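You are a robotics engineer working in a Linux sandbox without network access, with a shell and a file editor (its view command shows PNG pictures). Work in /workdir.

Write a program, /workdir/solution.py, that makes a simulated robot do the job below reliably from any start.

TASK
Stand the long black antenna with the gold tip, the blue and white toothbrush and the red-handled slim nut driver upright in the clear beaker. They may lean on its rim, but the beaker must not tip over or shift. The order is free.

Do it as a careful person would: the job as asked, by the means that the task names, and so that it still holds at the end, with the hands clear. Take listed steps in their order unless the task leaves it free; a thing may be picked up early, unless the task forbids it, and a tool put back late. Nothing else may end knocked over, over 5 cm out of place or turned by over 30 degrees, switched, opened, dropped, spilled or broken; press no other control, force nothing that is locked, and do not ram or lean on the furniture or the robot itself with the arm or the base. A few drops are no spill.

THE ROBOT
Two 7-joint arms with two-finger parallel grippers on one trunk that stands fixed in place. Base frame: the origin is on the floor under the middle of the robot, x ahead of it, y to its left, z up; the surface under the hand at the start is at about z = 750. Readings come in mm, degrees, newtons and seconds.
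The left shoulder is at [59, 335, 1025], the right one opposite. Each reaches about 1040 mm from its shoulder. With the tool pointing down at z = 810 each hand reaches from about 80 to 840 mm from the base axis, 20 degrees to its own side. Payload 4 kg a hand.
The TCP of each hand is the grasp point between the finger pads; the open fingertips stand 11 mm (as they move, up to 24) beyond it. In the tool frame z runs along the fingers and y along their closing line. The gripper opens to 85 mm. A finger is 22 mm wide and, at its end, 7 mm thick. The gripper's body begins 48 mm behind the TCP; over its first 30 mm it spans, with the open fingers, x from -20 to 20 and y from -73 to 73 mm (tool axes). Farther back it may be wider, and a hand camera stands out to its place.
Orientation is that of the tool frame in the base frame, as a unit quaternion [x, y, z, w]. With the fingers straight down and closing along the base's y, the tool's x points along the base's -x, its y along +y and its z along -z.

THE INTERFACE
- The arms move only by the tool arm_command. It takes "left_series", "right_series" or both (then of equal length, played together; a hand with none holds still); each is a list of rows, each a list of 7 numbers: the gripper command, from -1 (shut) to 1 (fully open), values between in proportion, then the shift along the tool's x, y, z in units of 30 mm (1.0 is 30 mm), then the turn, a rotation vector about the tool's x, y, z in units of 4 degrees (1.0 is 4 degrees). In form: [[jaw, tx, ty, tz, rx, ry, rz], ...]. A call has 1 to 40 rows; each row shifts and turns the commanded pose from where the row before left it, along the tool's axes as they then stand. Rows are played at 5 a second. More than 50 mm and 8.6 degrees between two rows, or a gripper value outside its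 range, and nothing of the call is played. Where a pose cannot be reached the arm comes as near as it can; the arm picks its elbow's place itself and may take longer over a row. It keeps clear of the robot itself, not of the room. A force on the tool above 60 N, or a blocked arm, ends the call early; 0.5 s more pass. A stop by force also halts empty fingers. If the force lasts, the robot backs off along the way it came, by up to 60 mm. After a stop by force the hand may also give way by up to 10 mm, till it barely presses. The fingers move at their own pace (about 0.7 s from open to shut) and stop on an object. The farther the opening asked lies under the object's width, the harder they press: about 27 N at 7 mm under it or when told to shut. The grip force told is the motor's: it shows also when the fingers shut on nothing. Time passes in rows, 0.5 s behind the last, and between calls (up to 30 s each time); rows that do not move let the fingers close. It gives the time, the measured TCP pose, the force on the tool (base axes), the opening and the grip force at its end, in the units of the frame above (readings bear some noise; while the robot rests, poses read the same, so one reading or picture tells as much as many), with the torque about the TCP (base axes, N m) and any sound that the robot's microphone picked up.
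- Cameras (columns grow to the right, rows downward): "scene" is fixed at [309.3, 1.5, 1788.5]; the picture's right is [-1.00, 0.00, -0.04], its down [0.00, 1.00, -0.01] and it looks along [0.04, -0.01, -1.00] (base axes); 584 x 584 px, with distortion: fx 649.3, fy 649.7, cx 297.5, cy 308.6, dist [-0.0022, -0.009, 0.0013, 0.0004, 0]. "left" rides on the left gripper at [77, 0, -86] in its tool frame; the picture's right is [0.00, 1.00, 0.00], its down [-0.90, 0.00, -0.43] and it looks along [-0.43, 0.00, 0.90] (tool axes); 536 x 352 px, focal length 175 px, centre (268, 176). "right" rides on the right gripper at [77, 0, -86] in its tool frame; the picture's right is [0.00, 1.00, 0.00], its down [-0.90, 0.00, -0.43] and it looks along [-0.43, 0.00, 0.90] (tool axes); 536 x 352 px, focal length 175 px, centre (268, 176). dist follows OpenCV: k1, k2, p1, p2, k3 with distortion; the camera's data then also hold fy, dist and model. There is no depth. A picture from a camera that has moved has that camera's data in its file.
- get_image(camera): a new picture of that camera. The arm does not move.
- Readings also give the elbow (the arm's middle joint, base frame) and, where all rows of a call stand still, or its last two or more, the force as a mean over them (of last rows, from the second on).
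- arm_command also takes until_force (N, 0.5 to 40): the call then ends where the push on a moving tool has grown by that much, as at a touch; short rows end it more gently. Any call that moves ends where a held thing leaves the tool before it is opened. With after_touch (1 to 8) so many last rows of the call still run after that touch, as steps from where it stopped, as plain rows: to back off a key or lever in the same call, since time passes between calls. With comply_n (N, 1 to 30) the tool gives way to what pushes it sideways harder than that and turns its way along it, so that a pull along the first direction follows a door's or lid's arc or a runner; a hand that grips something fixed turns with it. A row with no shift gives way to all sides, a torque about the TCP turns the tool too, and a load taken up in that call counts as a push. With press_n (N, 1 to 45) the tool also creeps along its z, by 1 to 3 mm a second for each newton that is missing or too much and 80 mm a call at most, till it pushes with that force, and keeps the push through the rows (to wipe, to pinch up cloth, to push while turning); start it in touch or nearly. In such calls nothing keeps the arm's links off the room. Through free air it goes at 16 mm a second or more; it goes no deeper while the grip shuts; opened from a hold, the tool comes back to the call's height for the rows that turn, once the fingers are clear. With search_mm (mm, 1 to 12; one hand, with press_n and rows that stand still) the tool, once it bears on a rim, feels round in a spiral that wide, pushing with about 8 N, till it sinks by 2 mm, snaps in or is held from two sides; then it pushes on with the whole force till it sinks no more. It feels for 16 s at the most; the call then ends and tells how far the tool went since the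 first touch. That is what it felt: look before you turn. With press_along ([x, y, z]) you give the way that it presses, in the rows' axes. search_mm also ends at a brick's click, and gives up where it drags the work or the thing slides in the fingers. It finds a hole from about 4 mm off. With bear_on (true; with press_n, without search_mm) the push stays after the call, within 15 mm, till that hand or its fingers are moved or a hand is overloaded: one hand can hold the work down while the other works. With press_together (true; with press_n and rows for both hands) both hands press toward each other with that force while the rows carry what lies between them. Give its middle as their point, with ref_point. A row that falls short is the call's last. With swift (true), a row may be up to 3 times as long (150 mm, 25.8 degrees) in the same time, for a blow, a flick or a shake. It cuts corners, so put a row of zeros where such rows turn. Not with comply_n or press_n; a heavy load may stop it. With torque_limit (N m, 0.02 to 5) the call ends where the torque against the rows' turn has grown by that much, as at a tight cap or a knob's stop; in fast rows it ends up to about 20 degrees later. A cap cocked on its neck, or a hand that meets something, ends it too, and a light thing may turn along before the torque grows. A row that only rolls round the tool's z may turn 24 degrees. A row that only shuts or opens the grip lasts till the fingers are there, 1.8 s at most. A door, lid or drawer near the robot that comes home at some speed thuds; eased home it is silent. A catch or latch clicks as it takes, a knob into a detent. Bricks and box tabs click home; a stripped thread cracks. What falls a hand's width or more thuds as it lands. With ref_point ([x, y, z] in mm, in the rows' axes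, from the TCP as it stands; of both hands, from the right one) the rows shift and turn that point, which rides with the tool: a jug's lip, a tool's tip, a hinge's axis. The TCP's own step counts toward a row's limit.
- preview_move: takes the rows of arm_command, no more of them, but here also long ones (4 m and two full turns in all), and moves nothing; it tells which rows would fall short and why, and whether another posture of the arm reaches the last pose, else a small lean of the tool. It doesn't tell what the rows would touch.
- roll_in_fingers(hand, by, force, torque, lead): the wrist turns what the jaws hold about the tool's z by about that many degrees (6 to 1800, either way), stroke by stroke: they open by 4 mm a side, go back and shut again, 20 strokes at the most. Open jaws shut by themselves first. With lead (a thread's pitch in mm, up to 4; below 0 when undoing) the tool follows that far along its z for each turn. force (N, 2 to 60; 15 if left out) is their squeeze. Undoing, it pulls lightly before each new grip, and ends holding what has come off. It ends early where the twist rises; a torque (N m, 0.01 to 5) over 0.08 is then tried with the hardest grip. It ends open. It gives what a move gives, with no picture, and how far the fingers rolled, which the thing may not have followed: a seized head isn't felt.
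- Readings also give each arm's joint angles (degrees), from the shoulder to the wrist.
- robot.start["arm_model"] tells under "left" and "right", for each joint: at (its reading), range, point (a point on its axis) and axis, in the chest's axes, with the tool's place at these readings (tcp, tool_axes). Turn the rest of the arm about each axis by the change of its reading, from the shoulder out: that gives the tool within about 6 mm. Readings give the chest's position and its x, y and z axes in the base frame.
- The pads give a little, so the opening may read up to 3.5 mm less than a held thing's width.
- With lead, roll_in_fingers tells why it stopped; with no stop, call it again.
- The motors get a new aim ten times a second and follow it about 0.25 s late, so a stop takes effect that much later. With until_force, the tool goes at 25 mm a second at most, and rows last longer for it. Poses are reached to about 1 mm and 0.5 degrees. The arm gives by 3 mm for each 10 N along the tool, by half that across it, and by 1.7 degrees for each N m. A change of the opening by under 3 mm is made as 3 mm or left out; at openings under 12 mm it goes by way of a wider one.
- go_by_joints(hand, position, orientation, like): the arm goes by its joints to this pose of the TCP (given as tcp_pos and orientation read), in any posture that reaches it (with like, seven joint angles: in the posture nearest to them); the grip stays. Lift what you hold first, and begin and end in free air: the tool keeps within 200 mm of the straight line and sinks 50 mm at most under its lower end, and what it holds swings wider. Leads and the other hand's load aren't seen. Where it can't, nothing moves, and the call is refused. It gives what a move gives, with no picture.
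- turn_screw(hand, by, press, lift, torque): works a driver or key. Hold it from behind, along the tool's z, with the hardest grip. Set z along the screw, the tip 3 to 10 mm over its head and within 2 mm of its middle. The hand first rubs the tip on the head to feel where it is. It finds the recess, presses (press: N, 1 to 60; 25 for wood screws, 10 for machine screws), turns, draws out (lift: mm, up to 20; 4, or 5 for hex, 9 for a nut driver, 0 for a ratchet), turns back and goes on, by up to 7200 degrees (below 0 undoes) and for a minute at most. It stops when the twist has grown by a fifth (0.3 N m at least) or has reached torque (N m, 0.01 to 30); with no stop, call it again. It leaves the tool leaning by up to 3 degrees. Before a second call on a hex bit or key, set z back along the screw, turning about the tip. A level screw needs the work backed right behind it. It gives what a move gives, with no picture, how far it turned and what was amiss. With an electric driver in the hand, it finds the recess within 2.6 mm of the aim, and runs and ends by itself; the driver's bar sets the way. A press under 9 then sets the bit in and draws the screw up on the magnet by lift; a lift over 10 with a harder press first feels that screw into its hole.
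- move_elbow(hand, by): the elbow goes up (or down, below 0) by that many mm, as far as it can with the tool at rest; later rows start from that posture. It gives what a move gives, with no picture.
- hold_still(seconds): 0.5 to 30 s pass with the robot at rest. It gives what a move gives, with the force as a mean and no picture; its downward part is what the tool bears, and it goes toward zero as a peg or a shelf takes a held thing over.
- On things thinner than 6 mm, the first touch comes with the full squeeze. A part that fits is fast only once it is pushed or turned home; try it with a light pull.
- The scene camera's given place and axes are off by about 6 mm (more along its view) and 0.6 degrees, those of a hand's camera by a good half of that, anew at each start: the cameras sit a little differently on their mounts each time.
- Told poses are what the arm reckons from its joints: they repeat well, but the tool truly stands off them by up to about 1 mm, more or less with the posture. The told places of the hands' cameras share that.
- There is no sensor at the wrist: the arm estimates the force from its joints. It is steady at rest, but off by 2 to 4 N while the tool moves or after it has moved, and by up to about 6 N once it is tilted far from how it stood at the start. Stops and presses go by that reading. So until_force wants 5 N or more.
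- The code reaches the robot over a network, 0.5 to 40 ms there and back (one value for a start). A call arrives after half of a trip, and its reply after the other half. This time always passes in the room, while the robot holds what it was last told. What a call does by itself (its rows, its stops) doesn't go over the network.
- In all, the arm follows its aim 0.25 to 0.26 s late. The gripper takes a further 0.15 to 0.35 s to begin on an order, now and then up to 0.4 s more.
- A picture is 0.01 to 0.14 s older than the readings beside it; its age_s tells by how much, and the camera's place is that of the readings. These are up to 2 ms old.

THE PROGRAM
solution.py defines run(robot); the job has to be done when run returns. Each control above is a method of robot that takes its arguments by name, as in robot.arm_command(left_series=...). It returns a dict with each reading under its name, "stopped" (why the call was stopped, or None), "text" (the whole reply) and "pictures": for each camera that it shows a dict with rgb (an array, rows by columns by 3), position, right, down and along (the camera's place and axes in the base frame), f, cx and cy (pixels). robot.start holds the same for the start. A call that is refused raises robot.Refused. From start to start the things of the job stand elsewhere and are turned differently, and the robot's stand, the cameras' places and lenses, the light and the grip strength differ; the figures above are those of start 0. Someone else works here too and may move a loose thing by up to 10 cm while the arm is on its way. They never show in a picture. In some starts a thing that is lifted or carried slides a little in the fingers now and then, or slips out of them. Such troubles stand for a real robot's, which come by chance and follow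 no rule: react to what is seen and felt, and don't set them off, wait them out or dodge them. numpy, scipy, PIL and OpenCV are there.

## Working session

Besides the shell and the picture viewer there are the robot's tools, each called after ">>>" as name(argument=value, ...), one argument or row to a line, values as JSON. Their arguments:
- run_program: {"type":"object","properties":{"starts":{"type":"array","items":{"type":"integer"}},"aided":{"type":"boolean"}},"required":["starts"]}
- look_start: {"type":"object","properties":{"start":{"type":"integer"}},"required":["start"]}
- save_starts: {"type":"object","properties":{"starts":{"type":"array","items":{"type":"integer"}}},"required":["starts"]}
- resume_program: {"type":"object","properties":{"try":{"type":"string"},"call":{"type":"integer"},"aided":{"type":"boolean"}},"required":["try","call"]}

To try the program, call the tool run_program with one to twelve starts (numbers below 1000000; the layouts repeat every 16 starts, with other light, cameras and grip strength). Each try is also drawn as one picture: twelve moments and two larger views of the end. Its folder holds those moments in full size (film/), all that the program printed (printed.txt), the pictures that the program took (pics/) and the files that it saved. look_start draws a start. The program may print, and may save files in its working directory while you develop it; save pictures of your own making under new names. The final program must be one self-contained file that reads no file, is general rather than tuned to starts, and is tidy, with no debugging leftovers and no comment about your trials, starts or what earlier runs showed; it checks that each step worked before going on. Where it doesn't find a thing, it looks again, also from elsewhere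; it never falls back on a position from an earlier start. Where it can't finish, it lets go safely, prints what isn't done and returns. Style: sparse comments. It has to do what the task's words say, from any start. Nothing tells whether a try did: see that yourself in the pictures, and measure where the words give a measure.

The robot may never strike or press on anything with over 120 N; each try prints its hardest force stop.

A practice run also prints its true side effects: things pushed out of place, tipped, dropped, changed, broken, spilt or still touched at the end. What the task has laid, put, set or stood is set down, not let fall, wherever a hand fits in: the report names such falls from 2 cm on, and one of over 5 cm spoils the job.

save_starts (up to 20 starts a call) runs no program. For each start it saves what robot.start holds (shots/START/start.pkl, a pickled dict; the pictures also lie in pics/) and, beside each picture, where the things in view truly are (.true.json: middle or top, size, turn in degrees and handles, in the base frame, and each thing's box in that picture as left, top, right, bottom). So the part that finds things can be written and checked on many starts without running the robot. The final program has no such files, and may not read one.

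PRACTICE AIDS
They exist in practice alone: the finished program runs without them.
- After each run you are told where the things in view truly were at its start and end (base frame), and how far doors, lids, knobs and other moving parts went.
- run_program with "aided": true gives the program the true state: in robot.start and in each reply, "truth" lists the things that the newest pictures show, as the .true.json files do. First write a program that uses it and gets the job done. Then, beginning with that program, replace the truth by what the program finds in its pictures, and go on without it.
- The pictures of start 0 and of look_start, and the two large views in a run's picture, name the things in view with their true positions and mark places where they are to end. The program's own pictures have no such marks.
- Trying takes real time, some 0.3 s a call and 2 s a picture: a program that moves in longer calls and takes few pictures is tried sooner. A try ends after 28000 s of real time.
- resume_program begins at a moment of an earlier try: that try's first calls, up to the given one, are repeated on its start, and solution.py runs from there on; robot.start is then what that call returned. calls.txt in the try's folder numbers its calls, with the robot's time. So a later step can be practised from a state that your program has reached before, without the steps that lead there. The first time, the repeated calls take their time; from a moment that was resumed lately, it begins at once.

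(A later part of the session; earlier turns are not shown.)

View /workdir/runs/047_start419/film.png

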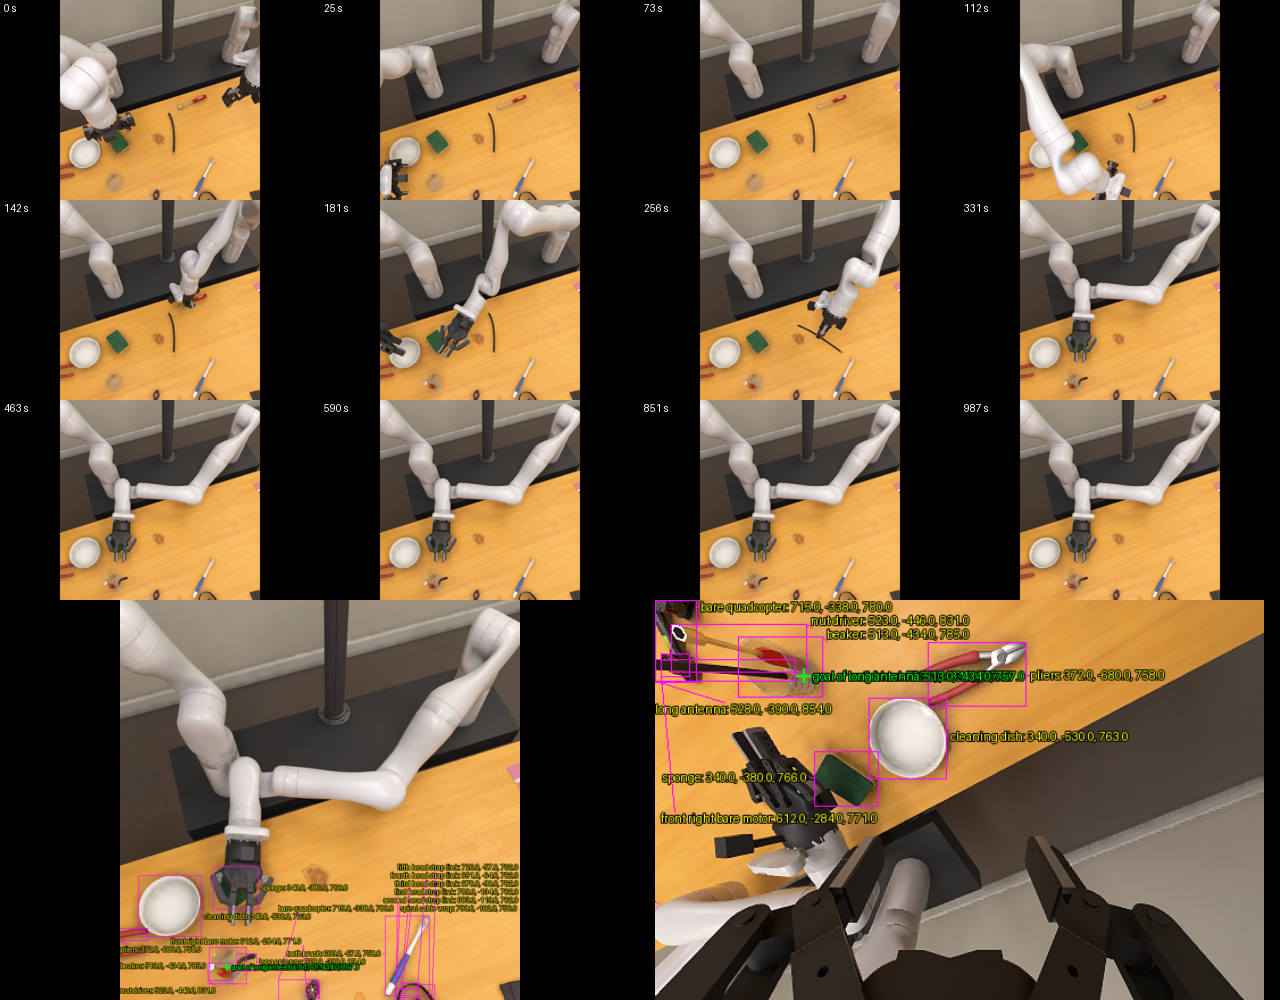

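```bash
cd /workdir && cat dev/p4_motion.py
```

```text
# ---------------------------------------------------------------- moving

class Trouble(Exception):
    pass


class Barred(Trouble):
    pass


class Slip(Trouble):
    pass


class Missing(Trouble):
    pass


class Body:
    """The two arms: readings, straight moves and free moves round obstacles."""

    CRUISE = TABLE + 80
    WEIGHT = np.array([1.5, 1.5, 1.2, 1.2, 0.8, 0.8, 0.5])
    MAST = np.array([(-50, 0, z, 60) for z in range(800, 1700, 60)], float)

    def __init__(self, robot):
        self.robot, self.reading = robot, robot.start
        self.arms = {h: Arm(robot.start, h) for h in HANDS}
        self.opening = {h: 85.0 for h in HANDS}
        self.load = {h: NOTHING for h in HANDS}
        self.rng = np.random.default_rng(1)

    def tool(self, hand):
        R = Rotation.from_quat(self.reading[hand + "_orientation"]).as_matrix()
        return pose(R, self.reading[hand + "_tcp_pos"])

    def joints(self, hand):
        return rad(self.reading[hand + "_joint angles"])

    def width(self, hand):
        return self.reading[hand + "_grip_width"]

    def hand_spheres(self, hand):
        return np.vstack([gripper_spheres(np.clip(self.width(hand), 0, 85)), self.load[hand]])

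    def spheres(self, hand, q=None):
        return np.vstack(self.arms[hand].spheres(self.joints(hand) if q is None else q, self.hand_spheres(hand)))

    def play(self, hand, poses, openings=None, **options):
        rows, last = [], self.tool(hand)
        if openings is None:
            openings = [self.opening[hand]] * len(poses)
        for T, opening in zip(poses, openings):
            step = inverse(last) @ T
            rows.append([float(v) for v in (opening / 42.5 - 1, *step[:3, 3] / 30,
                                            *np.degrees(rotvec(step[:3, :3])) / 4)])
            last = T
        self.reading = self.robot.arm_command(**{hand + "_series": rows}, **options)
        self.opening[hand] = openings[-1]
        return self.reading["stopped"]

    def line(self, hand, goal, step=20.0, swing=5.0, about=(0, 0, 0), **options):
        """Straight move of the tool's point `about`, eased at both ends; tells why it stopped early, if it did."""
        pivot = pose(np.eye(3), about)
        A, B = self.tool(hand) @ pivot, goal @ pivot
        angle = np.degrees(norm(rotvec(A[:3, :3].T @ B[:3, :3])))
        n = int(np.clip(np.ceil(1.3 * max(norm(B[:3, 3] - A[:3, 3]) / step, angle / swing)), 1, 38))
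        t = np.arange(1, n + 1) / n
        t = 0.5 * t + 0.5 * (3 - 2 * t) * t * t
        return self.play(hand, list(between(A, B, t) @ inverse(pivot)) + [goal], **options)

    def miss(self, hand, goal):
        error = inverse(self.tool(hand)) @ goal
        return norm(error[:3, 3]) + 100 * norm(rotvec(error[:3, :3]))

    def grip(self, hand, *openings):
        self.play(hand, [self.tool(hand)] * len(openings), openings)

    def room(self, hand, q, zones, other, hand_spheres, floor=CRUISE):
        """Clearances beyond the safety margins, of postures q: from the room, the robot's parts and each zone."""
        arm = self.arms[hand]
        links, tool = arm.spheres(q, hand_spheres)
        both = np.concatenate([links, tool], -2)
        x, y, z, r = np.moveaxis(both, -1, 0)
        low = np.concatenate([np.full(links.shape[-2], max(floor, TABLE + 35)), np.full(len(hand_spheres), floor)])
        bounds = np.minimum.reduce([z - r - low - np.clip(-y - 600, 0, 150), x - r + 200, 1050 - x, 900 - np.abs(y)])
        column = np.array([(*arm.point[0, :2], z, 55) for z in range(780, 1060, 50)])
        own = norm(tool[..., None, :3] - links[..., None, :5, :3], axis=-1) - tool[..., None, 3] - 58
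        robot = [gaps(both, np.vstack([other, self.MAST])) - 30, gaps(both[..., 10:, :], column) - 25,
                 own.min((-1, -2)) - 25]
        return np.stack([bounds.min(-1), *robot, *(gaps(both, zone) for zone in zones)], -1)

    def other(self, hand, q=None):
        name = OTHER[hand]
        column = [(*self.arms[name].point[0, :2], z, 55) for z in range(780, 1060, 50)]
        return np.vstack([self.spheres(name, q), column])

    def choose(self, hand, paths, cost, things, shape, other, extra=None, since=None, stay=False):
        """The cheapest of the paths (n, m, 4, 4) as (cost, index, joints along it), or None.

        A path is entered from free air in any posture, or with `stay` in the posture `since`."""
        if not len(paths):
            return None
        arm = self.arms[hand]
        since = self.joints(hand) if since is None else since
        if stay:
            Q = np.broadcast_to(since, (len(paths), 7))
            Q = np.stack([Q, arm.refine(Q, paths[:, -1], 6)[0]], 1)[:, None]
        else:
            Q = np.stack([arm.postures(paths[:, k]) for k in (0, -1)], 2)
        total = arm.strain(Q).max(-1) + cost[:, None] + 0.12 * norm(Q[:, :, 0] - since, axis=-1)
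        total += np.maximum(0, np.abs(Q[:, :, 1] - Q[:, :, 0]).max(-1) - 0.6) * 4
        order = np.argsort(total, axis=None)[:1200]
        order = order[np.isfinite(total.flat[order])]
        best = None
        for chunk in np.array_split(order, len(order) // 60 + 1):
            if not len(chunk) or (best and best[0] <= total.flat[chunk[0]]):
                break
            i, j = np.unravel_index(chunk, total.shape)
            q, track, score = Q[i, j, 0], [], total[i, j]
            for k in range(paths.shape[1]):
                q, error = arm.refine(q, paths[i, k])
                airborne = k == 0 and not stay
                room = self.room(hand, q, [things] * airborne, other, shape, self.CRUISE * airborne).min(-1)
                score = np.where((error < 0.2) & (room > 2) & (arm.margin(q) > rad(4)), score, np.inf)
                track.append(q)
            if extra:
                score = score + extra(i, q)
            k = np.argmin(score)
            if np.isfinite(score[k]) and (not best or score[k] < best[0]):
                best = score[k], i[k], np.array(track)[:, k]
        return best

    def waypoints(self, hand, goal, spread, risk):
        """Random postures about the direct way to the goal; with a load, drawn toward the line between its ends."""
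        arm, start = self.arms[hand], self.joints(hand)
        t = np.clip(self.rng.uniform(-0.15, 1.15, (500, 1)), 0, 1)
        nodes = start + t * (goal - start) + self.rng.normal(0, spread, (500, 7)) * self.rng.uniform(0.3, 1, (500, 1))
        if risk:
            a, b = arm.fk(start)[:3, 3], arm.fk(goal)[:3, 3]
            tips = a + t * (b - a) + self.rng.normal(20 * UP, np.array([500, 500, 150]) * spread, (500, 3))
            nodes = arm.refine(nodes, pose(arm.fk(nodes)[:, :3, :3], tips))[0]
        return nodes[arm.margin(nodes) > rad(5)]

    def escapes(self, hand, q):
        arm = self.arms[hand]
        back, up = (v[1:, None] for v in combos([0, 50, 110], [0, 50, 110]))
        T = arm.fk(q)
        nodes = arm.refine(np.tile(q, (len(up), 1)), shifted(T, up * UP - back * T[:3, 2]))[0]
        return nodes[arm.margin(nodes) > rad(3)]

    def leg_costs(self, hand, nodes, risk):
        i, j = np.triu_indices(len(nodes), 1)
        tools = self.arms[hand].fk(np.linspace(nodes[i], nodes[j], 6 if risk else 2, axis=1))
        way = norm(np.diff(tools[..., :3, 3], axis=1), axis=-1).sum(1)
        cost = np.zeros((len(nodes), len(nodes)))
        cost[i, j] = norm((nodes[i] - nodes[j]) * self.WEIGHT, axis=1) + way / 300 + 0.1
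        if risk:
            cost[i, j] *= 1 + risk(tools) @ (0.1, 0.2, 0.2, 0.2, 0.2, 0.1)
        return cost + cost.T

    def route(self, hand, goal, zones, risk=None, refused=()):
        """Joint waypoints to the goal: direct where the hand is empty and the way free, else by a random roadmap."""
        start, other, shape = self.joints(hand), self.other(hand), self.hand_spheres(hand)
        ends = np.minimum(self.room(hand, np.array([start, goal]), zones, other, shape), 12)

        def free(a, b):
            q = np.linspace(a, b, int(norm((b - a) * self.WEIGHT) / 0.03) + 3)
            near = np.stack([norm((q - end) * self.WEIGHT, axis=1) for end in (start, goal)], 1)
            need = np.minimum(12, (ends - 1 + 60 * near[..., None]).min(1))
            return all(norm(q - bad, axis=1).min() > radius for bad, radius in refused) and all(
                (self.room(hand, q[k::4], zones, other, shape) >= need[k::4]).all() for k in (2, 0, 1, 3) if k < len(q))

        if not risk and free(start, goal):
            return [goal]
        for spread in (0.2, 0.45, 0.8, 0.3, 0.6):
            nodes = self.waypoints(hand, goal, spread, risk)
            nodes = nodes[self.room(hand, nodes, zones, other, shape).min(-1) > 20][:150]
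            nodes = np.vstack([start, goal, self.escapes(hand, start), self.escapes(hand, goal), nodes])
            cost, checked = self.leg_costs(hand, nodes, risk), set()
            for _ in range(250):
                length, before = dijkstra(cost, indices=0, return_predecessors=True)
                if not np.isfinite(length[1]):
                    break
                path = [1]
                while path[0] != 0:
                    path.insert(0, before[path[0]])
                for a, b in zip(path, path[1:]):
                    if (a, b) not in checked and not free(nodes[a], nodes[b]):
                        cost[a, b] = cost[b, a] = 0
                        cost[[a, b]] *= 1.01
                        break
                    checked.add((a, b))
                else:
                    return list(nodes[path[1:]])
        raise Barred(f"no free way for the {hand} arm")

    def follow(self, hand, route, check):
        """Goes along the waypoints in short legs; gives the middle and reach of a leg that was refused, if any."""
        for waypoint in route:
            start = self.joints(hand)
            legs = int(np.ceil(np.abs((waypoint - start) * [1.3, 1.3, 1.3, 1.3, 1, 1, 0.6]).max() / rad(40) + 1e-6))
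            for q in np.linspace(start, waypoint, legs + 1)[1:]:
                T = self.arms[hand].fk(q)
                try:
                    self.reading = self.robot.go_by_joints(
                        hand=hand, position=T[:3, 3].tolist(), like=np.degrees(q).tolist(),
                        orientation=Rotation.from_matrix(T[:3, :3]).as_quat().tolist())
                except self.robot.Refused:
                    return (q + self.joints(hand)) / 2, 0.35 * norm(q - self.joints(hand))
                check()
                if self.reading["stopped"] or self.miss(hand, T) > 15:
                    raise Trouble(f"the {hand} arm stopped on its way: {self.reading['stopped']}")
        return None

    def travel(self, hand, goal, zones, risk, check):
        refused = []
        while leg := self.follow(hand, self.route(hand, goal, zones, risk, refused), check):
            refused.append(leg)
            if len(refused) > 3:
                raise Trouble(f"the {hand} arm refuses the way")
```

```bash
cd /workdir && cat dev/p6_job.py
```

```text
# ---------------------------------------------------------------- the job

Held = namedtuple("Held", "item hand hold grasp")


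class Job:
    SWEEP = [(400, -80), (400, 220), (400, -380), (650, 200), (650, -150), (450, 480), (620, -480)]

    def __init__(self, robot):
        self.robot, self.body = robot, Body(robot)
        self.world = World(self.body)
        self.mounts = {camera: np.eye(4) for camera in HANDS + ("scene",)}
        self.finger_views = {hand: [] for hand in HANDS}
        self.held, self.missed_from, self.doubted = None, [], set()

    # Getting about

    def travel(self, hand, q):
        body, world = self.body, self.world
        solid, risk = grown(world.obstacles(), 12), world.drop_risk(body.load[hand])
        try:
            body.travel(hand, q, [solid, world.halo()], risk, self.check_grip)
        except Barred:
            body.travel(hand, q, [solid, grown(world.halo(), -30)], risk, self.check_grip)

    def park(self, hand):
        parked = self.world.parked
        if np.abs(self.body.joints(hand) - parked[hand]).max() < rad(5):
            return
        try:
            self.travel(hand, parked[hand])
        except Barred:
            self.travel(OTHER[hand], parked[OTHER[hand]])
            self.travel(hand, parked[hand])

    def rise(self, hand):
        T = self.body.tool(hand)
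        if T[2, 3] < TABLE + LIFT + 20 and T[2, 2] < -0.7:
            self.body.line(hand, shifted(T, (TABLE + LIFT + 25 - T[2, 3]) * UP))

    # Looking

    def look(self, camera, picture=None):
        body, hidden = self.body, []
        picture = picture or self.robot.get_image(camera=camera)["pictures"][camera]
        for hand in HANDS:
            links, gripper = body.arms[hand].spheres(body.joints(hand), gripper_spheres(min(body.width(hand), 85)))
            hidden += [gripper] if hand == camera else [links, gripper]
        view = View(picture, np.vstack(hidden), self.mounts[camera])
        if camera in HANDS and body.width(camera) > 84 and len(self.finger_views[camera]) < 8:
            self.finger_views[camera].append(view)
            mount, sharpness = fit_mount(self.finger_views[camera], body.tool(camera))
            if sharpness > 0.6:
                self.mounts[camera], view.pose = mount, view.told @ mount
        self.world.note_bare(view)
        return view

    def aim(self, hand, q):
        self.travel(hand, q)
        if self.body.opening[hand] < 85:
            self.body.grip(hand, 85)

    def inspect(self, target, elevations=(90, 70, 55), distances=(215, 270, 340), first=None, cost=None):
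        """A view of the target from a free hand, or None where neither gets there."""
        body, world = self.body, self.world
        hands = [hand for hand in HANDS if not self.held or self.held.hand != hand]
        for hand in sorted(hands, key=lambda hand: (hand != first, -body.arms[hand].side * target[1])):
            q = world.lookout(hand, target, elevations, distances, world.beside_parked(hand), cost)
            if q is not None:
                self.park(OTHER[hand])
                self.aim(hand, q)
                return self.look(hand)
        return None

    def overviews(self, views):
        if views:
            yield views
        for hand in HANDS:
            self.park(hand)
        yield [self.look(camera) for camera in self.mounts]
        for x, y in self.SWEEP:
            view = self.inspect(np.array([x, y, TABLE]), distances=(330, 280, 380))
            if view:
                yield [view]

    def recognise(self, view, thing, near=None):
        """The thing's pose if this close view shows it beyond doubt, or shows it well enough where it is expected."""
        if near is not None:
            rating, T = rated([view], thing.edges, refit([view], thing, near, 4))
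            return T if rating > 0.5 * thing.clear.rating else None
        rating, T = max(search(view, thing), key=lambda f: f[0])
        return T if rating > thing.clear.rating and evenness(view, thing, T) > thing.clear.evenness else None

    def size_up(self, item, view):
        """(rating, pose, views) of a dropped item, flat or propped, from this view and one more from aside."""
        rating, flat = max(search(view, item), key=lambda f: f[0])
        if rating < 0.5 * item.clear.rating:
            return 0, flat, [view]
        spot = item.middle(flat)

        def cost(tools):
            along = unit(place(tools, CAMERA[None])[:, 0] - spot) @ flat[:3, 0]
            points = place(flat, item.spheres[::3, :3])
            return 4 * along ** 2 + self.world.sight_cost(tools, points, self.world.obstacles())

        aside = self.inspect(spot, (50, 60), cost=cost)
        if not aside:
            return rating * (self.recognise(view, item) is not None), flat, [view]
        views = [view, aside]
        rating, T = fit_resting(views, item, flat)
        flat = fit_lying(views, item, flat)
        if not item.propped(T) or agreement(views, item.edges, flat) > rating - 0.06:
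            rating, T = max(rating, agreement(views, item.edges, flat)), flat
        return rating, T, views

    def locate(self, thing, views=()):
        """The thing's pose on the table and close views of it, from wider and wider searches."""
        dismissed, dropped = [], self.world.dropped
        for group in self.overviews(views):
            for rating, T in leads(group, thing)[:3]:
                spot = thing.middle(T)
                if rating < 0.17 or sum(norm(spot - p) < 30 for p in dismissed) > 1:
                    continue
                for _ in range(3):
                    again = any(norm(spot - p) < 30 for p in dismissed)
                    view = self.inspect(spot, (60, 75, 90)) if again else self.inspect(spot)
                    T = view and self.recognise(view, thing)
                    if view and (thing in dropped or (dropped and again and thing is not BEAKER)):
                        rating, resting, close = self.size_up(thing, view)
                        if rating > (0.5 if T is not None else 0.8) * thing.clear.rating:
                            return resting, close
                    if T is None:
                        break
                    if norm(thing.middle(T) - spot) < 30:
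                        return T, [view]
                    spot = thing.middle(T)
                dismissed.append(spot)
        raise Missing(f"the {thing.name} was not found")

    def find(self, item, views=()):
        self.world.note_lying(item, *self.locate(item, views))

    def survey(self, first):
        """Two views of the beaker and what stands in it, across each other."""
        world, views = self.world, []
        target = world.beaker[:3, 3] + (85 if world.unsure or world.standing else 45) * UP

        def cost(tools):
            eyes = place(tools, CAMERA[None])[:, 0]
            way = unit((eyes - target) * (1, 1, 0))
            alike = sum(4 * (way @ unit((view.pose[:3, 3] - target) * (1, 1, 0))) ** 2 for view in views)
            in_vain = sum(2 * (norm(eyes - eye, axis=1) < 120) for eye in self.missed_from)
            end_on, sights = 0, []
            for item, T in world.standing.items():
                end_on = end_on + short_of(-np.abs(unit(eyes - target) @ T[:3, 0]), -0.78, 0.1)
                points = place(world.beaker @ T, item.spheres[8::2, :3])
                sights.append(world.sight_cost(tools, points, world.upright_things(item)))
            return alike + in_vain + end_on + np.mean(sights or [world.sight_cost(tools, target[None], NOTHING)], 0)

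        for hand in (first, OTHER[first]):
            view = self.inspect(target, (50, 62, 40, 32), (240, 290, 350), hand, cost)
            views += [view] if view else []
        if not views:
            raise Trouble("no hand can look at the beaker")
        return views

    def find_beaker(self, views=()):
        world = self.world
        world.beaker, close = self.locate(BEAKER, views)
        views = self.survey("right")
        world.beaker = fit_beaker(close + views, world.beaker)
        self.check_contents(views)

    def check_beaker(self, first="right"):
        """Makes sure of where the beaker is and of what stands in it, looking twice if something is missing."""
        world = self.world
        for _ in range(2):
            expected, views = set(world.standing), self.survey(first)
            rating, T = rated(views, BEAKER.edges, fit_beaker(views, world.beaker))
            if rating < BEAKER_SEEN:
                world.unsure = True
                self.find_beaker(views)
            else:
                world.beaker = T if norm(T - world.beaker) > 3 else (T + world.beaker) / 2
                self.check_contents(views)
            if expected.issubset(world.standing):
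                break

    def check_contents(self, views):
        """Finds each item that was let go over the beaker in it or on its rim, or notes it as lost."""
        world = self.world
        upright = [view.for_upright() for view in views]
        for item, T in world.standing.items():
            world.standing[item] = fit_standing(upright, item, world.beaker, T)[1]
        for item in (item for item in ITEMS if item in world.standing or item in world.lost):
            rest = [view.without(grown(world.upright_things(but=item), 1)) for view in upright]
            guesses = [world.standing.pop(item), None] if item in world.standing else [None]
            rating, T = max((fit_standing(rest, item, world.beaker, guess) for guess in guesses), key=lambda f: f[0])
            level, across = fit_across(rest, item, world.beaker)
            if level > max(rating + 0.08, item.clear.presence):
                world.note_lost(item)
                world.note_lying(item, across, views)
            elif presence(views, item, world.beaker @ T, rating) > item.clear.presence:
                world.standing[item] = T
                world.lost.discard(item)
            else:
                world.note_lost(item)
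        world.unsure = False
        self.missed_from = self.missed_from + [view.pose[:3, 3] for view in views] if world.lost else []

    # Taking an item

    def holding(self):
        item, hand = self.held[:2]
        return 2 < self.body.width(hand) < 2 * item.profile[:, 3].max() + 3

    def check_grip(self):
        if self.held and not self.holding():
            raise Slip(f"the {self.held.item.name} is not in the fingers")

    def set_hold(self, hold):
        self.held = self.held._replace(hold=hold)
        self.body.load[self.held.hand] = grown(place_spheres(hold, self.held.item.spheres[::2]), 3)

    def let_go(self, *spreads):
        hand = self.held.hand
        self.body.grip(hand, *(self.body.width(hand) + np.array(spreads)))
        self.held, self.body.load[hand] = None, NOTHING

    def find_again(self, item, hand):
        self.rise(hand)
        self.find(item, [self.look(hand)])

    def descend(self, item, plan):
        """Brings the open fingers down astride the item; False where it lies elsewhere or they would lack room."""
        body, world, hand = self.body, self.world, plan.hand
        for height, tolerance in ((35, 15), (10, 8), (0, 7)):
            view, expected = self.look(hand), world.lying.pop(item)
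            T = self.recognise(view, item, expected)
            if T is None or item.apart(T, expected) > tolerance:
                self.find_again(item, hand)
                return False
            world.lying[item] = T = T if height else expected
            G = grasp_pose(item, T, *plan.settings)
            if len(world.close_views[item]) < 2:
                world.note_lying(item, T, world.close_views[item] + [view])
                if world.crowding(item, G, body.opening[hand]) > plan.crowding + CROWDED:
                    return False
            # On a cloth or mat the fingertips stay clear of it, so as not to pinch it up.
            covered = plan.crowding > 0.5 and not item.propped(T)
            G = shifted(G, (height or (3.5 if covered else -1.5)) * UP)
            if body.line(hand, G, step=4 if height else 1.5, until_force=8 if height else 6):
                body.line(hand, shifted(body.tool(hand), 0.5 * UP))
                if height or body.tool(hand)[2, 3] > G[2, 3] + 5.5:
                    world.bumps.append(G[:2, 3])
                    del world.lying[item]
                    raise Trouble(f"the fingers landed on something beside the {item.name}")
            elif body.miss(hand, G) > 6:
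                raise Trouble(f"the {hand} hand did not get down to the {item.name}")
        return True

    def pick(self, item, plan):
        """Closes the fingers on the lying item; False where that has to be planned afresh."""
        body, world, hand = self.body, self.world, plan.hand
        self.park(OTHER[hand])
        body.grip(hand, item.width(plan.settings[0]) + SPREAD)
        self.travel(hand, plan.joints)
        if not self.descend(item, plan):
            return False
        T = world.lying.pop(item)
        body.grip(hand, 0)
        world.lost.discard(item)
        G = body.tool(hand)
        hold = inverse(G) @ T
        self.held = Held(item, hand, None, G)
        self.set_hold(shifted(hold, -EY * place(hold, item.centre([plan.settings[0]]))[0, 1]))
        self.check_grip()
        return True

    def lift(self):
        """Lifts the item clear of the beaker; one that lay on the rim goes straight up past the others' tops."""
        item, hand, hold, G = self.held
        aside = self.world.way_clear(item, G @ hold, G)
        height = 160 if G[2, 3] > TABLE + RIM_Z else 15
        for by in ([2.5 * UP, aside + 2.5 * UP] if aside.any() else []) + [aside + height * UP]:
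            self.body.line(hand, shifted(G, by), step=6)
            self.check_grip()
        self.rise(hand)
        self.check_grip()

    def lay_down(self):
        """Lays the held item on open table, to be taken afresh."""
        item, hand, hold, _ = self.held
        way = self.world.laying(item, hand, hold)
        if not way:
            raise Trouble(f"no place to lay the {item.name} down")
        self.park(OTHER[hand])
        self.travel(hand, way[1])
        if not self.body.line(hand, shifted(way[0], 10 * UP), step=5, until_force=10):
            self.body.line(hand, shifted(way[0], -4 * UP), step=1.5, until_force=6)
        self.let_go(6, SPREAD)
        self.find_again(item, hand)

    # Standing it in the beaker

    def watch(self, track, joints, eyes_tried):
        """Brings the free hand's camera to where it sees the held item and the beaker from the side."""
        item, hand, hold, _ = self.held
        body, world = self.body, self.world
        holder = np.vstack([body.other(OTHER[hand], q) for q in joints])
        stages = np.array([body.tool(hand) @ hold, track[0], track[2]])
        points, holders = place(stages, item.spheres[::2, :3]), stages @ inverse(hold)
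        hidden = [grown(np.vstack([place_spheres(T, gripper_spheres(8)), world.upright_things()]), 4) for T in holders]
        target = points.mean((0, 1)) - 45 * UP

        def cost(tools):
            eyes = place(tools, CAMERA[None])[:, 0]
            askew = 1 - np.abs(unit((eyes - target) * (1, 1, 0)) @ holders[1, :3, 1])
            sight = np.mean([world.sight_cost(tools, *stage) for stage in zip(points, hidden)], 0)
            return sight + 2 * askew + sum(norm(eyes - eye, axis=1) < 100 for eye in eyes_tried)

        q = world.lookout(OTHER[hand], target, (40, 28, 52), (280, 330, 390), holder, cost)
        if q is None:
            raise Trouble(f"the {OTHER[hand]} hand cannot look at the {item.name}")
        self.aim(OTHER[hand], q)
        eyes_tried.append(place(body.tool(OTHER[hand]), CAMERA[None])[0])

    def check_hold(self, outside):
        """Updates how the item sits in the fingers and where the beaker is; False where either is in doubt."""
        item, hand, hold, _ = self.held
        body, world = self.body, self.world
        self.check_grip()
        view, expected = self.look(OTHER[hand]), body.tool(hand) @ hold
        rating, beaker = rated([view], BEAKER.edges, fit_beaker([view], world.beaker, 2))
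        if rating < BEAKER_SEEN or norm(beaker - world.beaker) > 6:
            world.unsure = True
            return False
        view = view.trued(BEAKER.middle(beaker), BEAKER.middle(world.beaker))
        for other, T in world.standing.items():
            rest = np.vstack([world.upright_things(but=other), place_spheres(expected, item.spheres)])
            shown = view.for_upright().without(grown(rest, 2))
            if other not in self.doubted and has_moved(shown, other, world.beaker, T):
                self.doubted.add(other)
                world.unsure = True
                return False
        things = world.upright_things()
        in_front = (things[:, :2] - item.middle(expected)[:2]) @ unit(view.pose[:2, 3] - world.beaker[:2, 3]) > 0
        view = view.for_upright().without(things[in_front])
        rating, T = rated([view], item.edges, fit_held(view, item, body.tool(hand), hold))
        if outside:
            better, slid = rated([view], item.edges, fit_held(view, item, body.tool(hand), hold, wide=True))
            if better > rating + 0.08 and evidence(view, item.edges, slid) > 1.1 * evidence(view, item.edges, T):
                if better < item.clear.held:
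                    return False
                rating, T = better, slid
        if rating > max(rated([view], item.edges, expected)[0] + (0.03 if outside else 0.08), UPRIGHT_SEEN):
            self.set_hold(inverse(body.tool(hand)) @ T)
        return rating > UPRIGHT_SEEN or not outside

    def approach(self, eyes_tried):
        """Brings the held item beside the beaker and looks it over; its track into the beaker, or None."""
        item, hand, hold, _ = self.held
        body, world = self.body, self.world
        slots = world.slots(item)
        way = world.insertion(item, hand, hold, slots, body.joints(hand), world.beside_parked(hand))
        if not way:
            raise Trouble(f"no way into the beaker for the {item.name}")
        self.park(OTHER[hand])
        self.travel(hand, way[2][0])
        self.watch(*way[1:], eyes_tried)
        if not self.check_hold(outside=True) or item.apart(self.held.hold, hold) > 30:
            return None
        way = world.insertion(item, hand, self.held.hold, slots, body.joints(hand), body.other(hand), body.tool(hand))
        return way and inverse(world.beaker) @ way[1]

    def bring(self, T, step, **options):
        """Moves the held item's foot straight to a pose in the beaker's frame; True where it got there."""
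        item, hand, hold, _ = self.held
        goal = self.world.beaker @ T @ inverse(hold)
        stopped = self.body.line(hand, goal, step, step / 2 + 0.5, hold[:3, 3], **options)
        self.check_grip()
        return not stopped and item.apart(self.in_beaker_frame(), T) < 4

    def in_beaker_frame(self):
        return inverse(self.world.beaker) @ self.body.tool(self.held.hand) @ self.held.hold

    def lower(self, track):
        """Follows the track down to the beaker's floor; False where something is amiss on the way."""
        item = self.held.item
        for T, step, options in ((track[0], 20, {}), (track[2], 4, {"until_force": 8})):
            if not self.bring(T, step, **options) or not self.check_hold(outside=not options):
                return False
            error = item.apart(self.in_beaker_frame(), T)
            if error > 20 or (error > 2 and not self.bring(T, 4)):
                return False
        if not self.bring(track[4], 4, until_force=8) or not self.bring(track[5], 2):
            return False
        if not self.bring(shifted(track[5], -HOVER * UP - 1.5 * track[5, :3, 0]), 0.8, until_force=5):
            self.bring(shifted(self.in_beaker_frame(), 0.4 * UP), 1)
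        return True

    def back_out(self):
        T = self.in_beaker_frame()
        if norm(T[:2, 3]) < RIM_OUTER + 25 and T[2, 3] < RIM_Z + 30 and T[2, 0] > 0.7:
            self.bring(shifted(T, T[:3, 0] * (RIM_Z + 35 - T[2, 3]) / T[2, 0]), 8)

    def insert(self):
        item, hand = self.held[:2]
        body, world, eyes_tried = self.body, self.world, []
        self.doubted.clear()
        for _ in range(5):
            track = self.approach(eyes_tried)
            if track is not None and self.lower(track):
                break
            self.back_out()
            if world.unsure or (track is not None and world.standing):
                self.check_beaker()
        else:
            raise Trouble(f"the {item.name} did not get into the beaker")
        world.standing[item], world.unsure = shifted(track[5], -HOVER * UP), True
        self.let_go(4, 9, RELEASE)
        body.line(hand, body.tool(hand) @ pose(np.eye(3), -RETREAT * UP), step=10)
        self.check_beaker(OTHER[hand])

    # The whole job

    def stand(self, item):
        world = self.world
        if item not in world.lying:
            # A lost item that is not found on the table is looked for in the beaker again.
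            world.unsure = item in world.lost
            self.find(item)
            world.lost.discard(item)
            world.unsure = False
        world.arrange()
        plan = not item.propped(world.lying[item], 25) and world.plan(item, world.slots(item), world.grasps(item))
        spare = (not plan or plan.crowding > CROWDED) and world.any_grasp(item)
        if plan and spare and spare.crowding < plan.crowding - CROWDED:
            plan = None
        grasp = plan or spare
        if not grasp:
            del world.lying[item]
            raise Trouble(f"no way to take the {item.name}")
        try:
            if self.pick(item, grasp):
                self.lift()
                self.insert() if plan else self.lay_down()
        except (Trouble, self.robot.Refused):
            world.tried.append((item, grasp.hand, grasp.settings))
            raise

    def free_hands(self):
        """Gets both hands empty and into free air."""
        if self.held and self.holding():
            self.back_out()
            self.rise(self.held.hand)
            self.lay_down()
        elif self.held:
            self.world.note_lost(self.held.item)
            self.world.unsure = True
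            self.let_go(RELEASE)
        for hand in HANDS:
            self.rise(hand)

    def attempt(self, step, *arguments):
        """Runs a step and gives what set it back, if anything."""
        try:
            step(*arguments)
        except Exception as why:
            print(f"Setback: {why}")
            return why
        return None

    def take_stock(self, views):
        world = self.world
        if world.beaker is None:
            self.find_beaker(views)
        for item in ITEMS:
            if item not in world.lying and item not in world.standing:
                self.find(item, views)

    def advance(self, item):
        self.free_hands()
        if self.world.beaker is None:
            self.find_beaker()
        elif self.world.unsure:
            self.check_beaker()
        if item not in self.world.standing:
            self.stand(item)

    def work(self):
        world, tries = self.world, dict.fromkeys(ITEMS, 0.0)
        self.attempt(self.take_stock, [self.look(name, self.robot.start["pictures"][name]) for name in self.mounts])
        while todo := [item for item in ITEMS if (item not in world.standing or world.unsure) and tries[item] < 12]:
            item = min(todo, key=lambda item: (item in world.standing, tries[item] // 4))
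            tries[item] += {Slip: 0.4, Missing: 4}.get(type(self.attempt(self.advance, item)), 1)
        for _ in range(3):
            if not self.attempt(self.free_hands):
                break
        for hand in HANDS:
            self.attempt(self.park, hand)
        missing = [item.name for item in ITEMS if item not in world.standing]
        print("Not done, not seen standing in the beaker: " + ", ".join(missing) if missing else
              "All three stand in the beaker.")


def run(robot):
    Job(robot).work()
```

```bash
cd /workdir && cat dev/p5_plan.py
```

```text
# ---------------------------------------------------------------- planning

LIFT = 95.0
SPREAD = 24.0
RELEASE = 14.0
RETREAT = 75.0
STANDOFF = 130.0
HOVER = 3.0
RIM_GAP = 3.0
CROWDED = 0.04
CAMERA = np.array([77.0, 0, -86])
# The ways the items lean: the other two stand behind the toothbrush's foot and brace it.
FORMATION = {DRIVER: rad(130), ANTENNA: rad(-145), BRUSH: 0.0}


def beaker_spheres(beaker):
    ring = heading(rad(np.arange(0, 360, 18)))
    walls = [(*(r * d + z * UP), size) for r, z, size in ((30, 66, 5.5), (23, 50, 12), (19, 16, 13)) for d in ring]
    return place_spheres(beaker, np.array(walls + [(0, 0, 36, 32)]))


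def grown(spheres, by):
    return spheres + (0, 0, 0, by)


def short_of(gap, wanted, scale):
    return (np.maximum(0, wanted - gap) / scale) ** 2


def standing_pose(item, foot, lean, way, roll):
    """In the beaker's frame: foot on the floor, leaning toward `way`; at roll 0 the bend points that way."""
    u = heading(way)
    axis = u * np.sin(lean)[..., None] + UP * np.cos(lean)[..., None]
    R = frame(axis, u)[..., [2, 0, 1]] @ turn(EX, roll)
    s = item.spheres[0, 0]
    height = FLOOR_Z + s * (np.cos(lean) + np.sin(lean))
    return pose(R, np.concatenate([foot, height[..., None]], -1) - axis * s)


def wall_gap(item, T):
    s = np.arange(4, 104, 3.0)
    centre, (wide, tall) = place(T, item.centre(s)), item.radii(s).T
    k = dot(unit(centre * (1, 1, 0)), T[..., None, :3, 1]) ** 2
    gap = np.interp(centre[..., 2], (FLOOR_Z, RIM_Z), (FLOOR_RADIUS, RIM_INNER)) - norm(centre[..., :2], axis=-1)
    above = centre[..., 2] - RIM_Z
    gap = np.where(above > 0, np.hypot(np.maximum(gap, 0), above), gap)
    return (gap - np.sqrt(wide ** 2 * k + tall ** 2 * (1 - k))).min(-1)


def lean_to_rim(item, foot, way, roll, gap):
    lean = np.full(np.shape(way), rad(24))
    for step in rad(24) / 2 ** np.arange(1, 8):
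        lean = lean + np.where(wall_gap(item, standing_pose(item, foot, lean, way, roll)) > gap, step, -step)
    return lean


def item_track(item, foot, way, roll, entry):
    """The item's poses in the beaker's frame: above the rim, on the way down, and leaning just short of the rim."""
    lean = np.full(len(way), item.lean) if item.flat_foot else lean_to_rim(item, foot, way, roll, RIM_GAP)
    inside = standing_pose(item, foot, lean * entry, way, roll)
    down = [shifted(inside, inside[..., :3, 0] * d) for d in (88, 66, 46, 26, 6)]
    return np.stack(down + [shifted(standing_pose(item, foot, lean, way, roll), HOVER * UP)], 1), lean


def track_cost(item, track, lean, inside):
    wall = wall_gap(item, track[:, 1:5]).min(1)
    beside = gaps(place_spheres(track, item.spheres), inside).min(1)
    cost = short_of(wall, 5.5, 2.5) + short_of(beside, 4, 3) + ((lean - item.lean) / rad(4.5)) ** 2
    return np.where((wall > 2.5) & (beside > -3), cost, np.inf)


def free_slots(item, inside, ways):
    """For each heading, the best foot place and entry slant among the things that are in the beaker already."""
    way, out, aside, entry = combos(ways, np.arange(-12, 19, 2.0), [-16, -8, 0, 8, 16], [0.15, 0.5, 0.85])
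    keep = np.hypot(out, aside) < FLOOR_RADIUS - item.radii(5).min() - 2.5
    way, out, aside, entry = way[keep], out[keep], aside[keep], entry[keep]
    foot = (heading(way) * out[:, None] + heading(way + np.pi / 2) * aside[:, None])[:, :2]
    track, lean = item_track(item, foot, way, np.full(len(way), 0 if item.curved else np.pi / 2), entry)
    own = (aside / 9) ** 2 + item.flat_foot * ((out - 14) / 2) ** 2
    cost = track_cost(item, track, lean, inside) + own
    best = np.argmin(cost.reshape(len(ways), -1), 1) + np.arange(len(ways)) * (len(way) // len(ways))
    best = best[np.isfinite(cost[best])]
    return foot[best], way[best], entry[best], own[best]


def grasp_pose(item, T, s, tilt, side):
    """Fingertips astride the item, on the table unless it is propped up; the tool tilted toward the item's foot."""
    toward = unit(-(T[:3, :3] @ item.tangent(s)) * (1, 1, 0))
    R = frame(toward * np.sin(tilt) - UP * np.cos(tilt), side * toward)
    tip, centre = fingertip(8.0), place(T, item.centre([s]))[0]
    p = centre - R @ (0, 0, tip - item.rest)
    ground = max(TABLE, centre[2] - item.rest - 4) if item.propped(T) else TABLE
    return pose(R, (p[0], p[1], ground + tip * np.cos(tilt) + 11 * abs(np.sin(tilt))))


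def camera_poses(target, elevations, distances):
    """Tool poses that show the target clear of the fingers, with each one's elevation and distance."""
    azimuth, elevation, distance, roll = combos(rad(np.arange(0, 360, 15)), rad(elevations), distances,
                                                rad(np.arange(0, 360, 30)))
    view = -heading(azimuth) * np.cos(elevation)[:, None] - UP * np.sin(elevation)[:, None]
    R = frame(view, heading(azimuth)) @ turn(UP, roll)
    sight = unit((-0.12, 0, 1))
    R = R @ frame(sight, EX).T
    return pose(R, target - apply(R, CAMERA + distance[:, None] * sight)), elevation, distance


Plan = namedtuple("Plan", "cost hand settings joints crowding track")


class World:
    """What is known of the table, and the plans that follow from it."""

    def __init__(self, body):
        self.body = body
        self.beaker, self.lying, self.standing, self.tried = None, {}, {}, []
        self.bearings, self.lost, self.unsure, self.dropped = {}, set(), False, set()
        self.close_views, self.bumps = {}, []
        self.cells = table_grid(10, 0, (220, 1100, -950, 950))
        self.bare = np.zeros(self.cells.shape[:2], bool)
        self.parked = {hand: self.side_posture(hand) for hand in HANDS}

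    def note_bare(self, view):
        wood, seen = view.on_plane(view.wood, self.cells)
        self.bare |= seen & (wood > 0.5)

    def note_lying(self, item, T, views):
        self.lying[item] = T
        self.close_views[item] = [view.without(grown(place_spheres(T, item.spheres), 2)) for view in views]

    def note_lost(self, item):
        self.lost.add(item)
        self.dropped.add(item)

    def bareness(self, points, cells=1):
        """The share of bare table in a square of so many cells under each point."""
        share = cv2.blur(self.bare.astype(np.float32), (cells, cells), borderType=cv2.BORDER_CONSTANT)
        index = np.round((points[..., :2] - self.cells[0, 0, :2]) / 10).astype(int)
        i, j = np.moveaxis(np.clip(index, 0, np.array(share.shape) - 1), -1, 0)
        return share[i, j] * ((i == index[..., 0]) & (j == index[..., 1]))

    def drop_risk(self, load):
        """A load is carried low, over bare table within reach, and not over the beaker: the cost of tool poses."""
        def risk(tools):
            points = place(tools, load[[0, len(load) // 2, -1], :3])
            middle, beside = points[..., 1, :], norm(points[..., :2] - self.beaker[:2, 3], axis=-1).min(-1)
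            taken = 2 - (self.bareness(points, 13) + self.bareness(points, 29)).mean(-1)
            return (short_of(beside, 190, 55) + 4 * taken + short_of(TABLE - middle[..., 2], -170, 100)
                    + short_of(-norm(middle[..., :2], axis=-1), -580, 100))
        return risk if len(load) else None

    def clutter(self):
        """Spheres over every part of the table that has not been seen bare, apart from the job's own things."""
        taken = cv2.morphologyEx((~self.bare).astype(np.uint8), cv2.MORPH_OPEN, np.ones((2, 2), np.uint8))
        cells = self.cells[1::3, 1::3][cv2.dilate(taken, np.ones((2, 2), np.uint8))[1::3, 1::3] > 0]
        own = np.vstack([self.obstacles(), self.flat_things()]) * (1, 1, 0, 1) + (0, 0, TABLE, 0)
        cells = np.column_stack([cells + 42 * UP, np.full(len(cells), 28.0)])
        return cells[gaps(cells[:, None] - (0, 0, 42, 28), own) > 18]

    def upright_things(self, but=None):
        return np.vstack([NOTHING] + [place_spheres(self.beaker @ T, item.spheres)
                                      for item, T in self.standing.items() if item is not but])

    def flat_things(self, but=None):
        return np.vstack([NOTHING] + [place_spheres(T, item.spheres)
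                                      for item, T in self.lying.items() if item is not but])

    def obstacles(self):
        return NOTHING if self.beaker is None else np.vstack([beaker_spheres(self.beaker), self.upright_things()])

    def swung(self):
        """Where the beaker's contents would be after rolling some way along its rim."""
        return np.vstack([NOTHING] + [place_spheres(self.beaker @ pose(turn(UP, angle), 0 * UP) @ T, item.spheres[::2])
                                      for item, T in self.standing.items() for angle in rad([-45, -22, 22, 45])])

    def halo(self):
        """All the room that the beaker's contents could take up."""
        filled = self.beaker is not None and (self.standing or self.lost or self.unsure)
        return place_spheres(self.beaker, np.array([(0, 0, 138, 105.0)])) if filled else NOTHING

    def side_posture(self, hand):
        """A posture with the hand raised at the arm's own side."""
        arm = self.body.arms[hand]
        poses = pose(frame(-UP, heading(rad(np.arange(0, 360, 30)))), (290, arm.side * 610, TABLE + 300))
        options = arm.postures(poses).reshape(-1, 7)
        return options[np.argmin(arm.strain(options) + 0.1 * np.abs(options[:, [4, 6]]).sum(1))]

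    def beside_parked(self, hand):
        return self.body.other(hand, self.parked[OTHER[hand]])

    def clutter_cost(self, hand, shape, clutter):
        def cost(_, q):
            spheres = np.concatenate(self.body.arms[hand].spheres(q, shape[8:]), -2)
            return np.minimum(short_of(gaps(spheres, clutter), 12, 15), 6)
        return cost

    def crowding(self, item, G, opening):
        """The share of the open fingers' room at G that does not show bare table; more where they bumped before."""
        x, y, side, up = combos((-11, 0, 11), opening / 2 + np.array([-6, 0, 6, 12]), (1, -1), (2, 14, 26))
        points = place(G, np.column_stack([x, side * (y + up / 4), fingertip(opening) - up]))
        shown = [view.on_plane(view.wood, points) for view in self.close_views[item]]
        bumps = sum(norm(G[:2, 3] - bump) < 16 for bump in self.bumps)
        return np.mean([(1 - wood) * seen for wood, seen in shown]) + 0.1 * bumps

    def grasps(self, item, holds=None, tilts=None):
        """Ways to take the lying item, best first."""
        T, found = self.lying[item], []
        solid, flat, clutter = self.obstacles(), self.flat_things(item), self.clutter()
        for settings in zip(*combos(holds or item.holds, rad(tilts or item.tilts), [1, -1])):
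            G, shape = grasp_pose(item, T, *settings), gripper_spheres(item.width(settings[0]) + SPREAD)
            path = shifted(G, np.linspace(LIFT, 0, 6)[:, None] * UP)
            closing = place_spheres(G, np.vstack([shape, gripper_spheres(item.width(settings[0]))]))
            gap = min(gaps(place_spheres(path, shape), solid).min(), gaps(closing, flat) + 2)
            if gap < 2:
                continue
            cost = short_of(gap, 14, 6) + abs(settings[0] - item.best_hold) / 40 + abs(settings[1]) / rad(20)
            crowding = self.crowding(item, G, item.width(settings[0]) + SPREAD)
            cost += 2 * (1 - self.bareness(place(G, shape[:4, :3])).mean()) + 25 * crowding
            for hand in HANDS:
                choice = self.body.choose(hand, path[None, [0, 3, 5]], np.array([cost]), NOTHING, shape,
                                          self.beside_parked(hand), self.clutter_cost(hand, shape, clutter),
                                          self.parked[hand])
                if choice:
                    repeats = self.tried.count((item, hand, settings))
                    found.append(Plan(choice[0] + 0.7 * repeats, hand, settings, choice[2][0], crowding, None))
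        return sorted(found, key=lambda plan: plan.cost)

    def slots(self, item, turns=rad(np.arange(0, 360, 15))):
        bearing = self.bearings.get(item, 0.0)
        inside = place_spheres(inverse(self.beaker), self.upright_things())
        foot, way, entry, cost = free_slots(item, inside, bearing + turns)
        return foot, way, entry, cost + (item in self.bearings) * np.minimum((wrap(way - bearing) / rad(20)) ** 2, 4)

    def arrange(self):
        """Settles which way each item is to lean, by playing the rest of the job through for each choice."""
        grasps = {item: list({(plan.hand, plan.settings[2]): plan for plan in self.grasps(item)[::-1]}.values())
                  for item in ITEMS if item in self.lying}
        leans = {item: np.arctan2(*item.middle(T)[[1, 0]]) for item, T in self.standing.items()}
        least = np.inf
        for way, side in zip(*combos(rad(np.arange(0, 360, 20)), (1, -1))):
            trial = copy.copy(self)
            trial.lying, trial.standing = dict(self.lying), dict(self.standing)
            trial.bearings = {item: way + side * offset for item, offset in FORMATION.items()}
            total = sum((wrap(lean - trial.bearings[item]) / rad(20)) ** 2 for item, lean in leans.items())
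            for item in grasps:
                plan = total < least and trial.plan(item, trial.slots(item, np.zeros(1)), grasps[item])
                total += plan.cost if plan else 25
                if plan:
                    trial.standing[item] = inverse(self.beaker) @ shifted(plan.track[-1], -HOVER * UP)
                    del trial.lying[item]
            if total < least:
                least, self.bearings = total, trial.bearings

    def insertion(self, item, hand, hold, slots, since, other, near=None):
        """The best way into the beaker for an item that sits in the hand at `hold`: (cost, item track, joints)."""
        k, roll = combos(np.arange(len(slots[0])), rad(np.arange(0, 360, 15)))
        if not len(k):
            return None
        foot, way, entry, cost = (a[k] for a in slots)
        track, lean = item_track(item, foot, way, roll, entry)
        upright = self.upright_things()
        cost = cost + track_cost(item, track, lean, place_spheres(inverse(self.beaker), upright))
        cost += 1.2 * (1 - np.cos(roll)) if item.curved else 0.5 * item.flattened * np.cos(roll) ** 2
        track = self.beaker @ track
        for other_item, T in self.lying.items():
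            if other_item is not item:
                shape = place_spheres(grasp_pose(other_item, T, other_item.best_hold, 0, 1), gripper_spheres(35))
                cost += 0.5 * np.minimum(short_of(gaps(place_spheres(track[:, -1], item.spheres), shape), 35, 15), 6)
        tools = track @ inverse(hold)
        width = item.width(item.best_hold)
        shut, open_ = gripper_spheres(width), gripper_spheres(width + RELEASE)
        away = tools[:, -1:] @ pose(np.eye(3), -UP * np.linspace(0, RETREAT, 4)[:, None])
        solid = self.obstacles()
        gap = np.minimum(gaps(place_spheres(tools, shut), solid).min(1), gaps(place_spheres(away, open_), solid).min(1))
        low = lowest(place_spheres(away, open_)).min(1) - TABLE
        cost += short_of(gap, 20, 7) + short_of(low, 50, 25)
        cost += np.minimum(short_of(gaps(place_spheres(tools[:, ::2], shut), self.swung()).min(1), 15, 18), 2)
        wait = shifted(tools[:, 0], -STANDOFF * unit(tools[:, 0, :3, 2] * (1, 1, 0)) + 15 * UP)
        keep = np.isfinite(cost) & (gap > 5) & (low > 18)
        if near is not None:
            keep &= norm(rotvec(tr(near[:3, :3]) @ tools[:, 0, :3, :3]), axis=-1) < rad(30)
            wait = np.broadcast_to(near, wait.shape)
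        paths = np.stack([wait, tools[:, 0], tools[:, 4], away[:, -1], tools[:, 5]], 1)[keep]
        shape = np.vstack([shut, place_spheres(hold, item.spheres[::2])])
        choice = self.body.choose(hand, paths, cost[keep], solid, shape, other,
                                  self.clutter_cost(hand, shut, self.clutter()), since, near is not None)
        return choice and (choice[0], track[keep][choice[1]], choice[2])

    def plan(self, item, slots, grasps):
        """The best of the grasps for which there is also a way into the beaker."""
        T, best = self.lying[item], None
        for grasp in sorted(grasps, key=lambda plan: plan.cost):
            if best and grasp.cost + 0.5 > best.cost:
                break
            hold = inverse(grasp_pose(item, T, *grasp.settings)) @ T
            way = self.insertion(item, grasp.hand, hold, slots, grasp.joints, self.beside_parked(grasp.hand))
            if way and (not best or grasp.cost + way[0] < best.cost):
                best = grasp._replace(cost=grasp.cost + way[0], track=way[1])
        return best

    def any_grasp(self, item):
        """For an item that cannot go into the beaker from where it lies: the best grasp anywhere along it."""
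        found = self.grasps(item, range(14, int(item.length) - 12, 12), (0, 20, -20, 40, -40))
        return found[0] if found else None

    def way_clear(self, item, T, G):
        """The shift along the table after which the grasped item can be lifted clear of the beaker."""
        own = place_spheres(T, item.spheres)
        both = np.vstack([own, place_spheres(G, gripper_spheres(8))])
        way, distance = combos(rad(np.arange(0, 360, 30)), (0, 20, 45, 80))
        aside, t = heading(way) * distance[:, None], np.linspace(0, 1, 7)[:, None]
        slide, rise = (pose(np.eye(3), by) for by in (aside[:, None] * t, aside[:, None] + t * LIFT * UP))
        sliding, rising = (gaps(place_spheres(P, both), self.obstacles()) for P in (slide, rise))
        cost = short_of(sliding.min(1), min(sliding[0, 0], 10), 1) + short_of(rising.min(1), 15, 5) + distance / 40
        cost += (distance > 0) * 6 * (1 - self.bareness(place(slide, own[:, :3])).mean((1, 2)))
        return aside[np.argmin(cost)]

    def laying(self, item, hand, hold):
        """Where to lay a held item down, on open table: the tool's pose there and the joints above it, or None."""
        axis = hold[:3, :3] @ unit(item.centre(item.length) - item.centre(0))
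        pitch = np.clip(np.arctan(axis[2] / (axis[0] or 1e-6)), -rad(45), rad(45))
        x, y, yaw = combos(np.arange(300, 620, 45), np.arange(-330, 400, 45), rad(np.arange(0, 360, 30)))
        R = frame(-UP, heading(yaw)) @ turn(EY, pitch)
        load = place_spheres(hold, item.spheres)
        shape = np.vstack([gripper_spheres(8 + SPREAD), load[::2]])
        tools = pose(R, np.column_stack([x, y, TABLE - lowest(place_spheres(pose(R, 0 * UP), shape))]))
        laid, here = place_spheres(tools, load), self.body.tool(hand)[:2, 3]
        spot = laid[..., :2].mean(1)
        cost = 12 * (1 - self.bareness(laid[..., :3], 11).mean(1)) + norm(spot - here, axis=1) / 250
        cost += short_of(gaps(laid, self.obstacles()), 170, 50) + norm(spot - (430, 0), axis=1) / 150
        cost += short_of(gaps(laid, self.flat_things(item)), 55, 15)
        best = np.argsort(cost)[:400]
        paths = shifted(tools[best, None], np.array([[LIFT + 15], [0]]) * UP)
        way = self.body.choose(hand, paths, cost[best], self.obstacles(), shape, self.beside_parked(hand))
        return way and (tools[best[way[1]]], way[2][0])

    def lookout(self, hand, target, elevations, distances, other, extra=None):
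        """Joints that point the hand's camera at the target, or None."""
        poses, elevation, distance = camera_poses(target, elevations, distances)
        cost = np.abs(np.degrees(elevation) - elevations[0]) / 25 + np.abs(distance - distances[0]) / 60
        cost = cost + extra(poses) if extra else cost
        shape, solid = gripper_spheres(85), np.vstack([grown(self.obstacles(), 25), grown(self.halo(), 10)])
        spheres = place_spheres(poses, shape)
        keep = (gaps(spheres, other) > 40) & (gaps(spheres, solid) > 5)
        keep &= lowest(spheres) > Body.CRUISE + 5
        choice = self.body.choose(hand, poses[keep, None], cost[keep], solid, shape, grown(other, 10))
        return choice and choice[2][0]

    def sight_cost(self, tools, points, hidden):
        """For tool poses: how much of the points their camera would miss, or see against anything but bare table."""
        eyes = place(tools, CAMERA[None])
        rays = unit(points - eyes)
        x, y, z = np.moveaxis(rays @ tools[:, :3, :3], -1, 0)
        missed = (x > 0.28 * z) | (x < -0.65 * z) | (np.abs(y) > 1.1 * z)
        missed |= in_line(rays, hidden[:, :3] - eyes, hidden[:, 3])
        behind = eyes + rays * (TABLE - eyes[..., 2:]) / np.minimum(rays[..., 2:], -0.01)
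        return 7 * missed.mean(1) + 2.5 * (1 - self.bareness(behind).mean(1))
```

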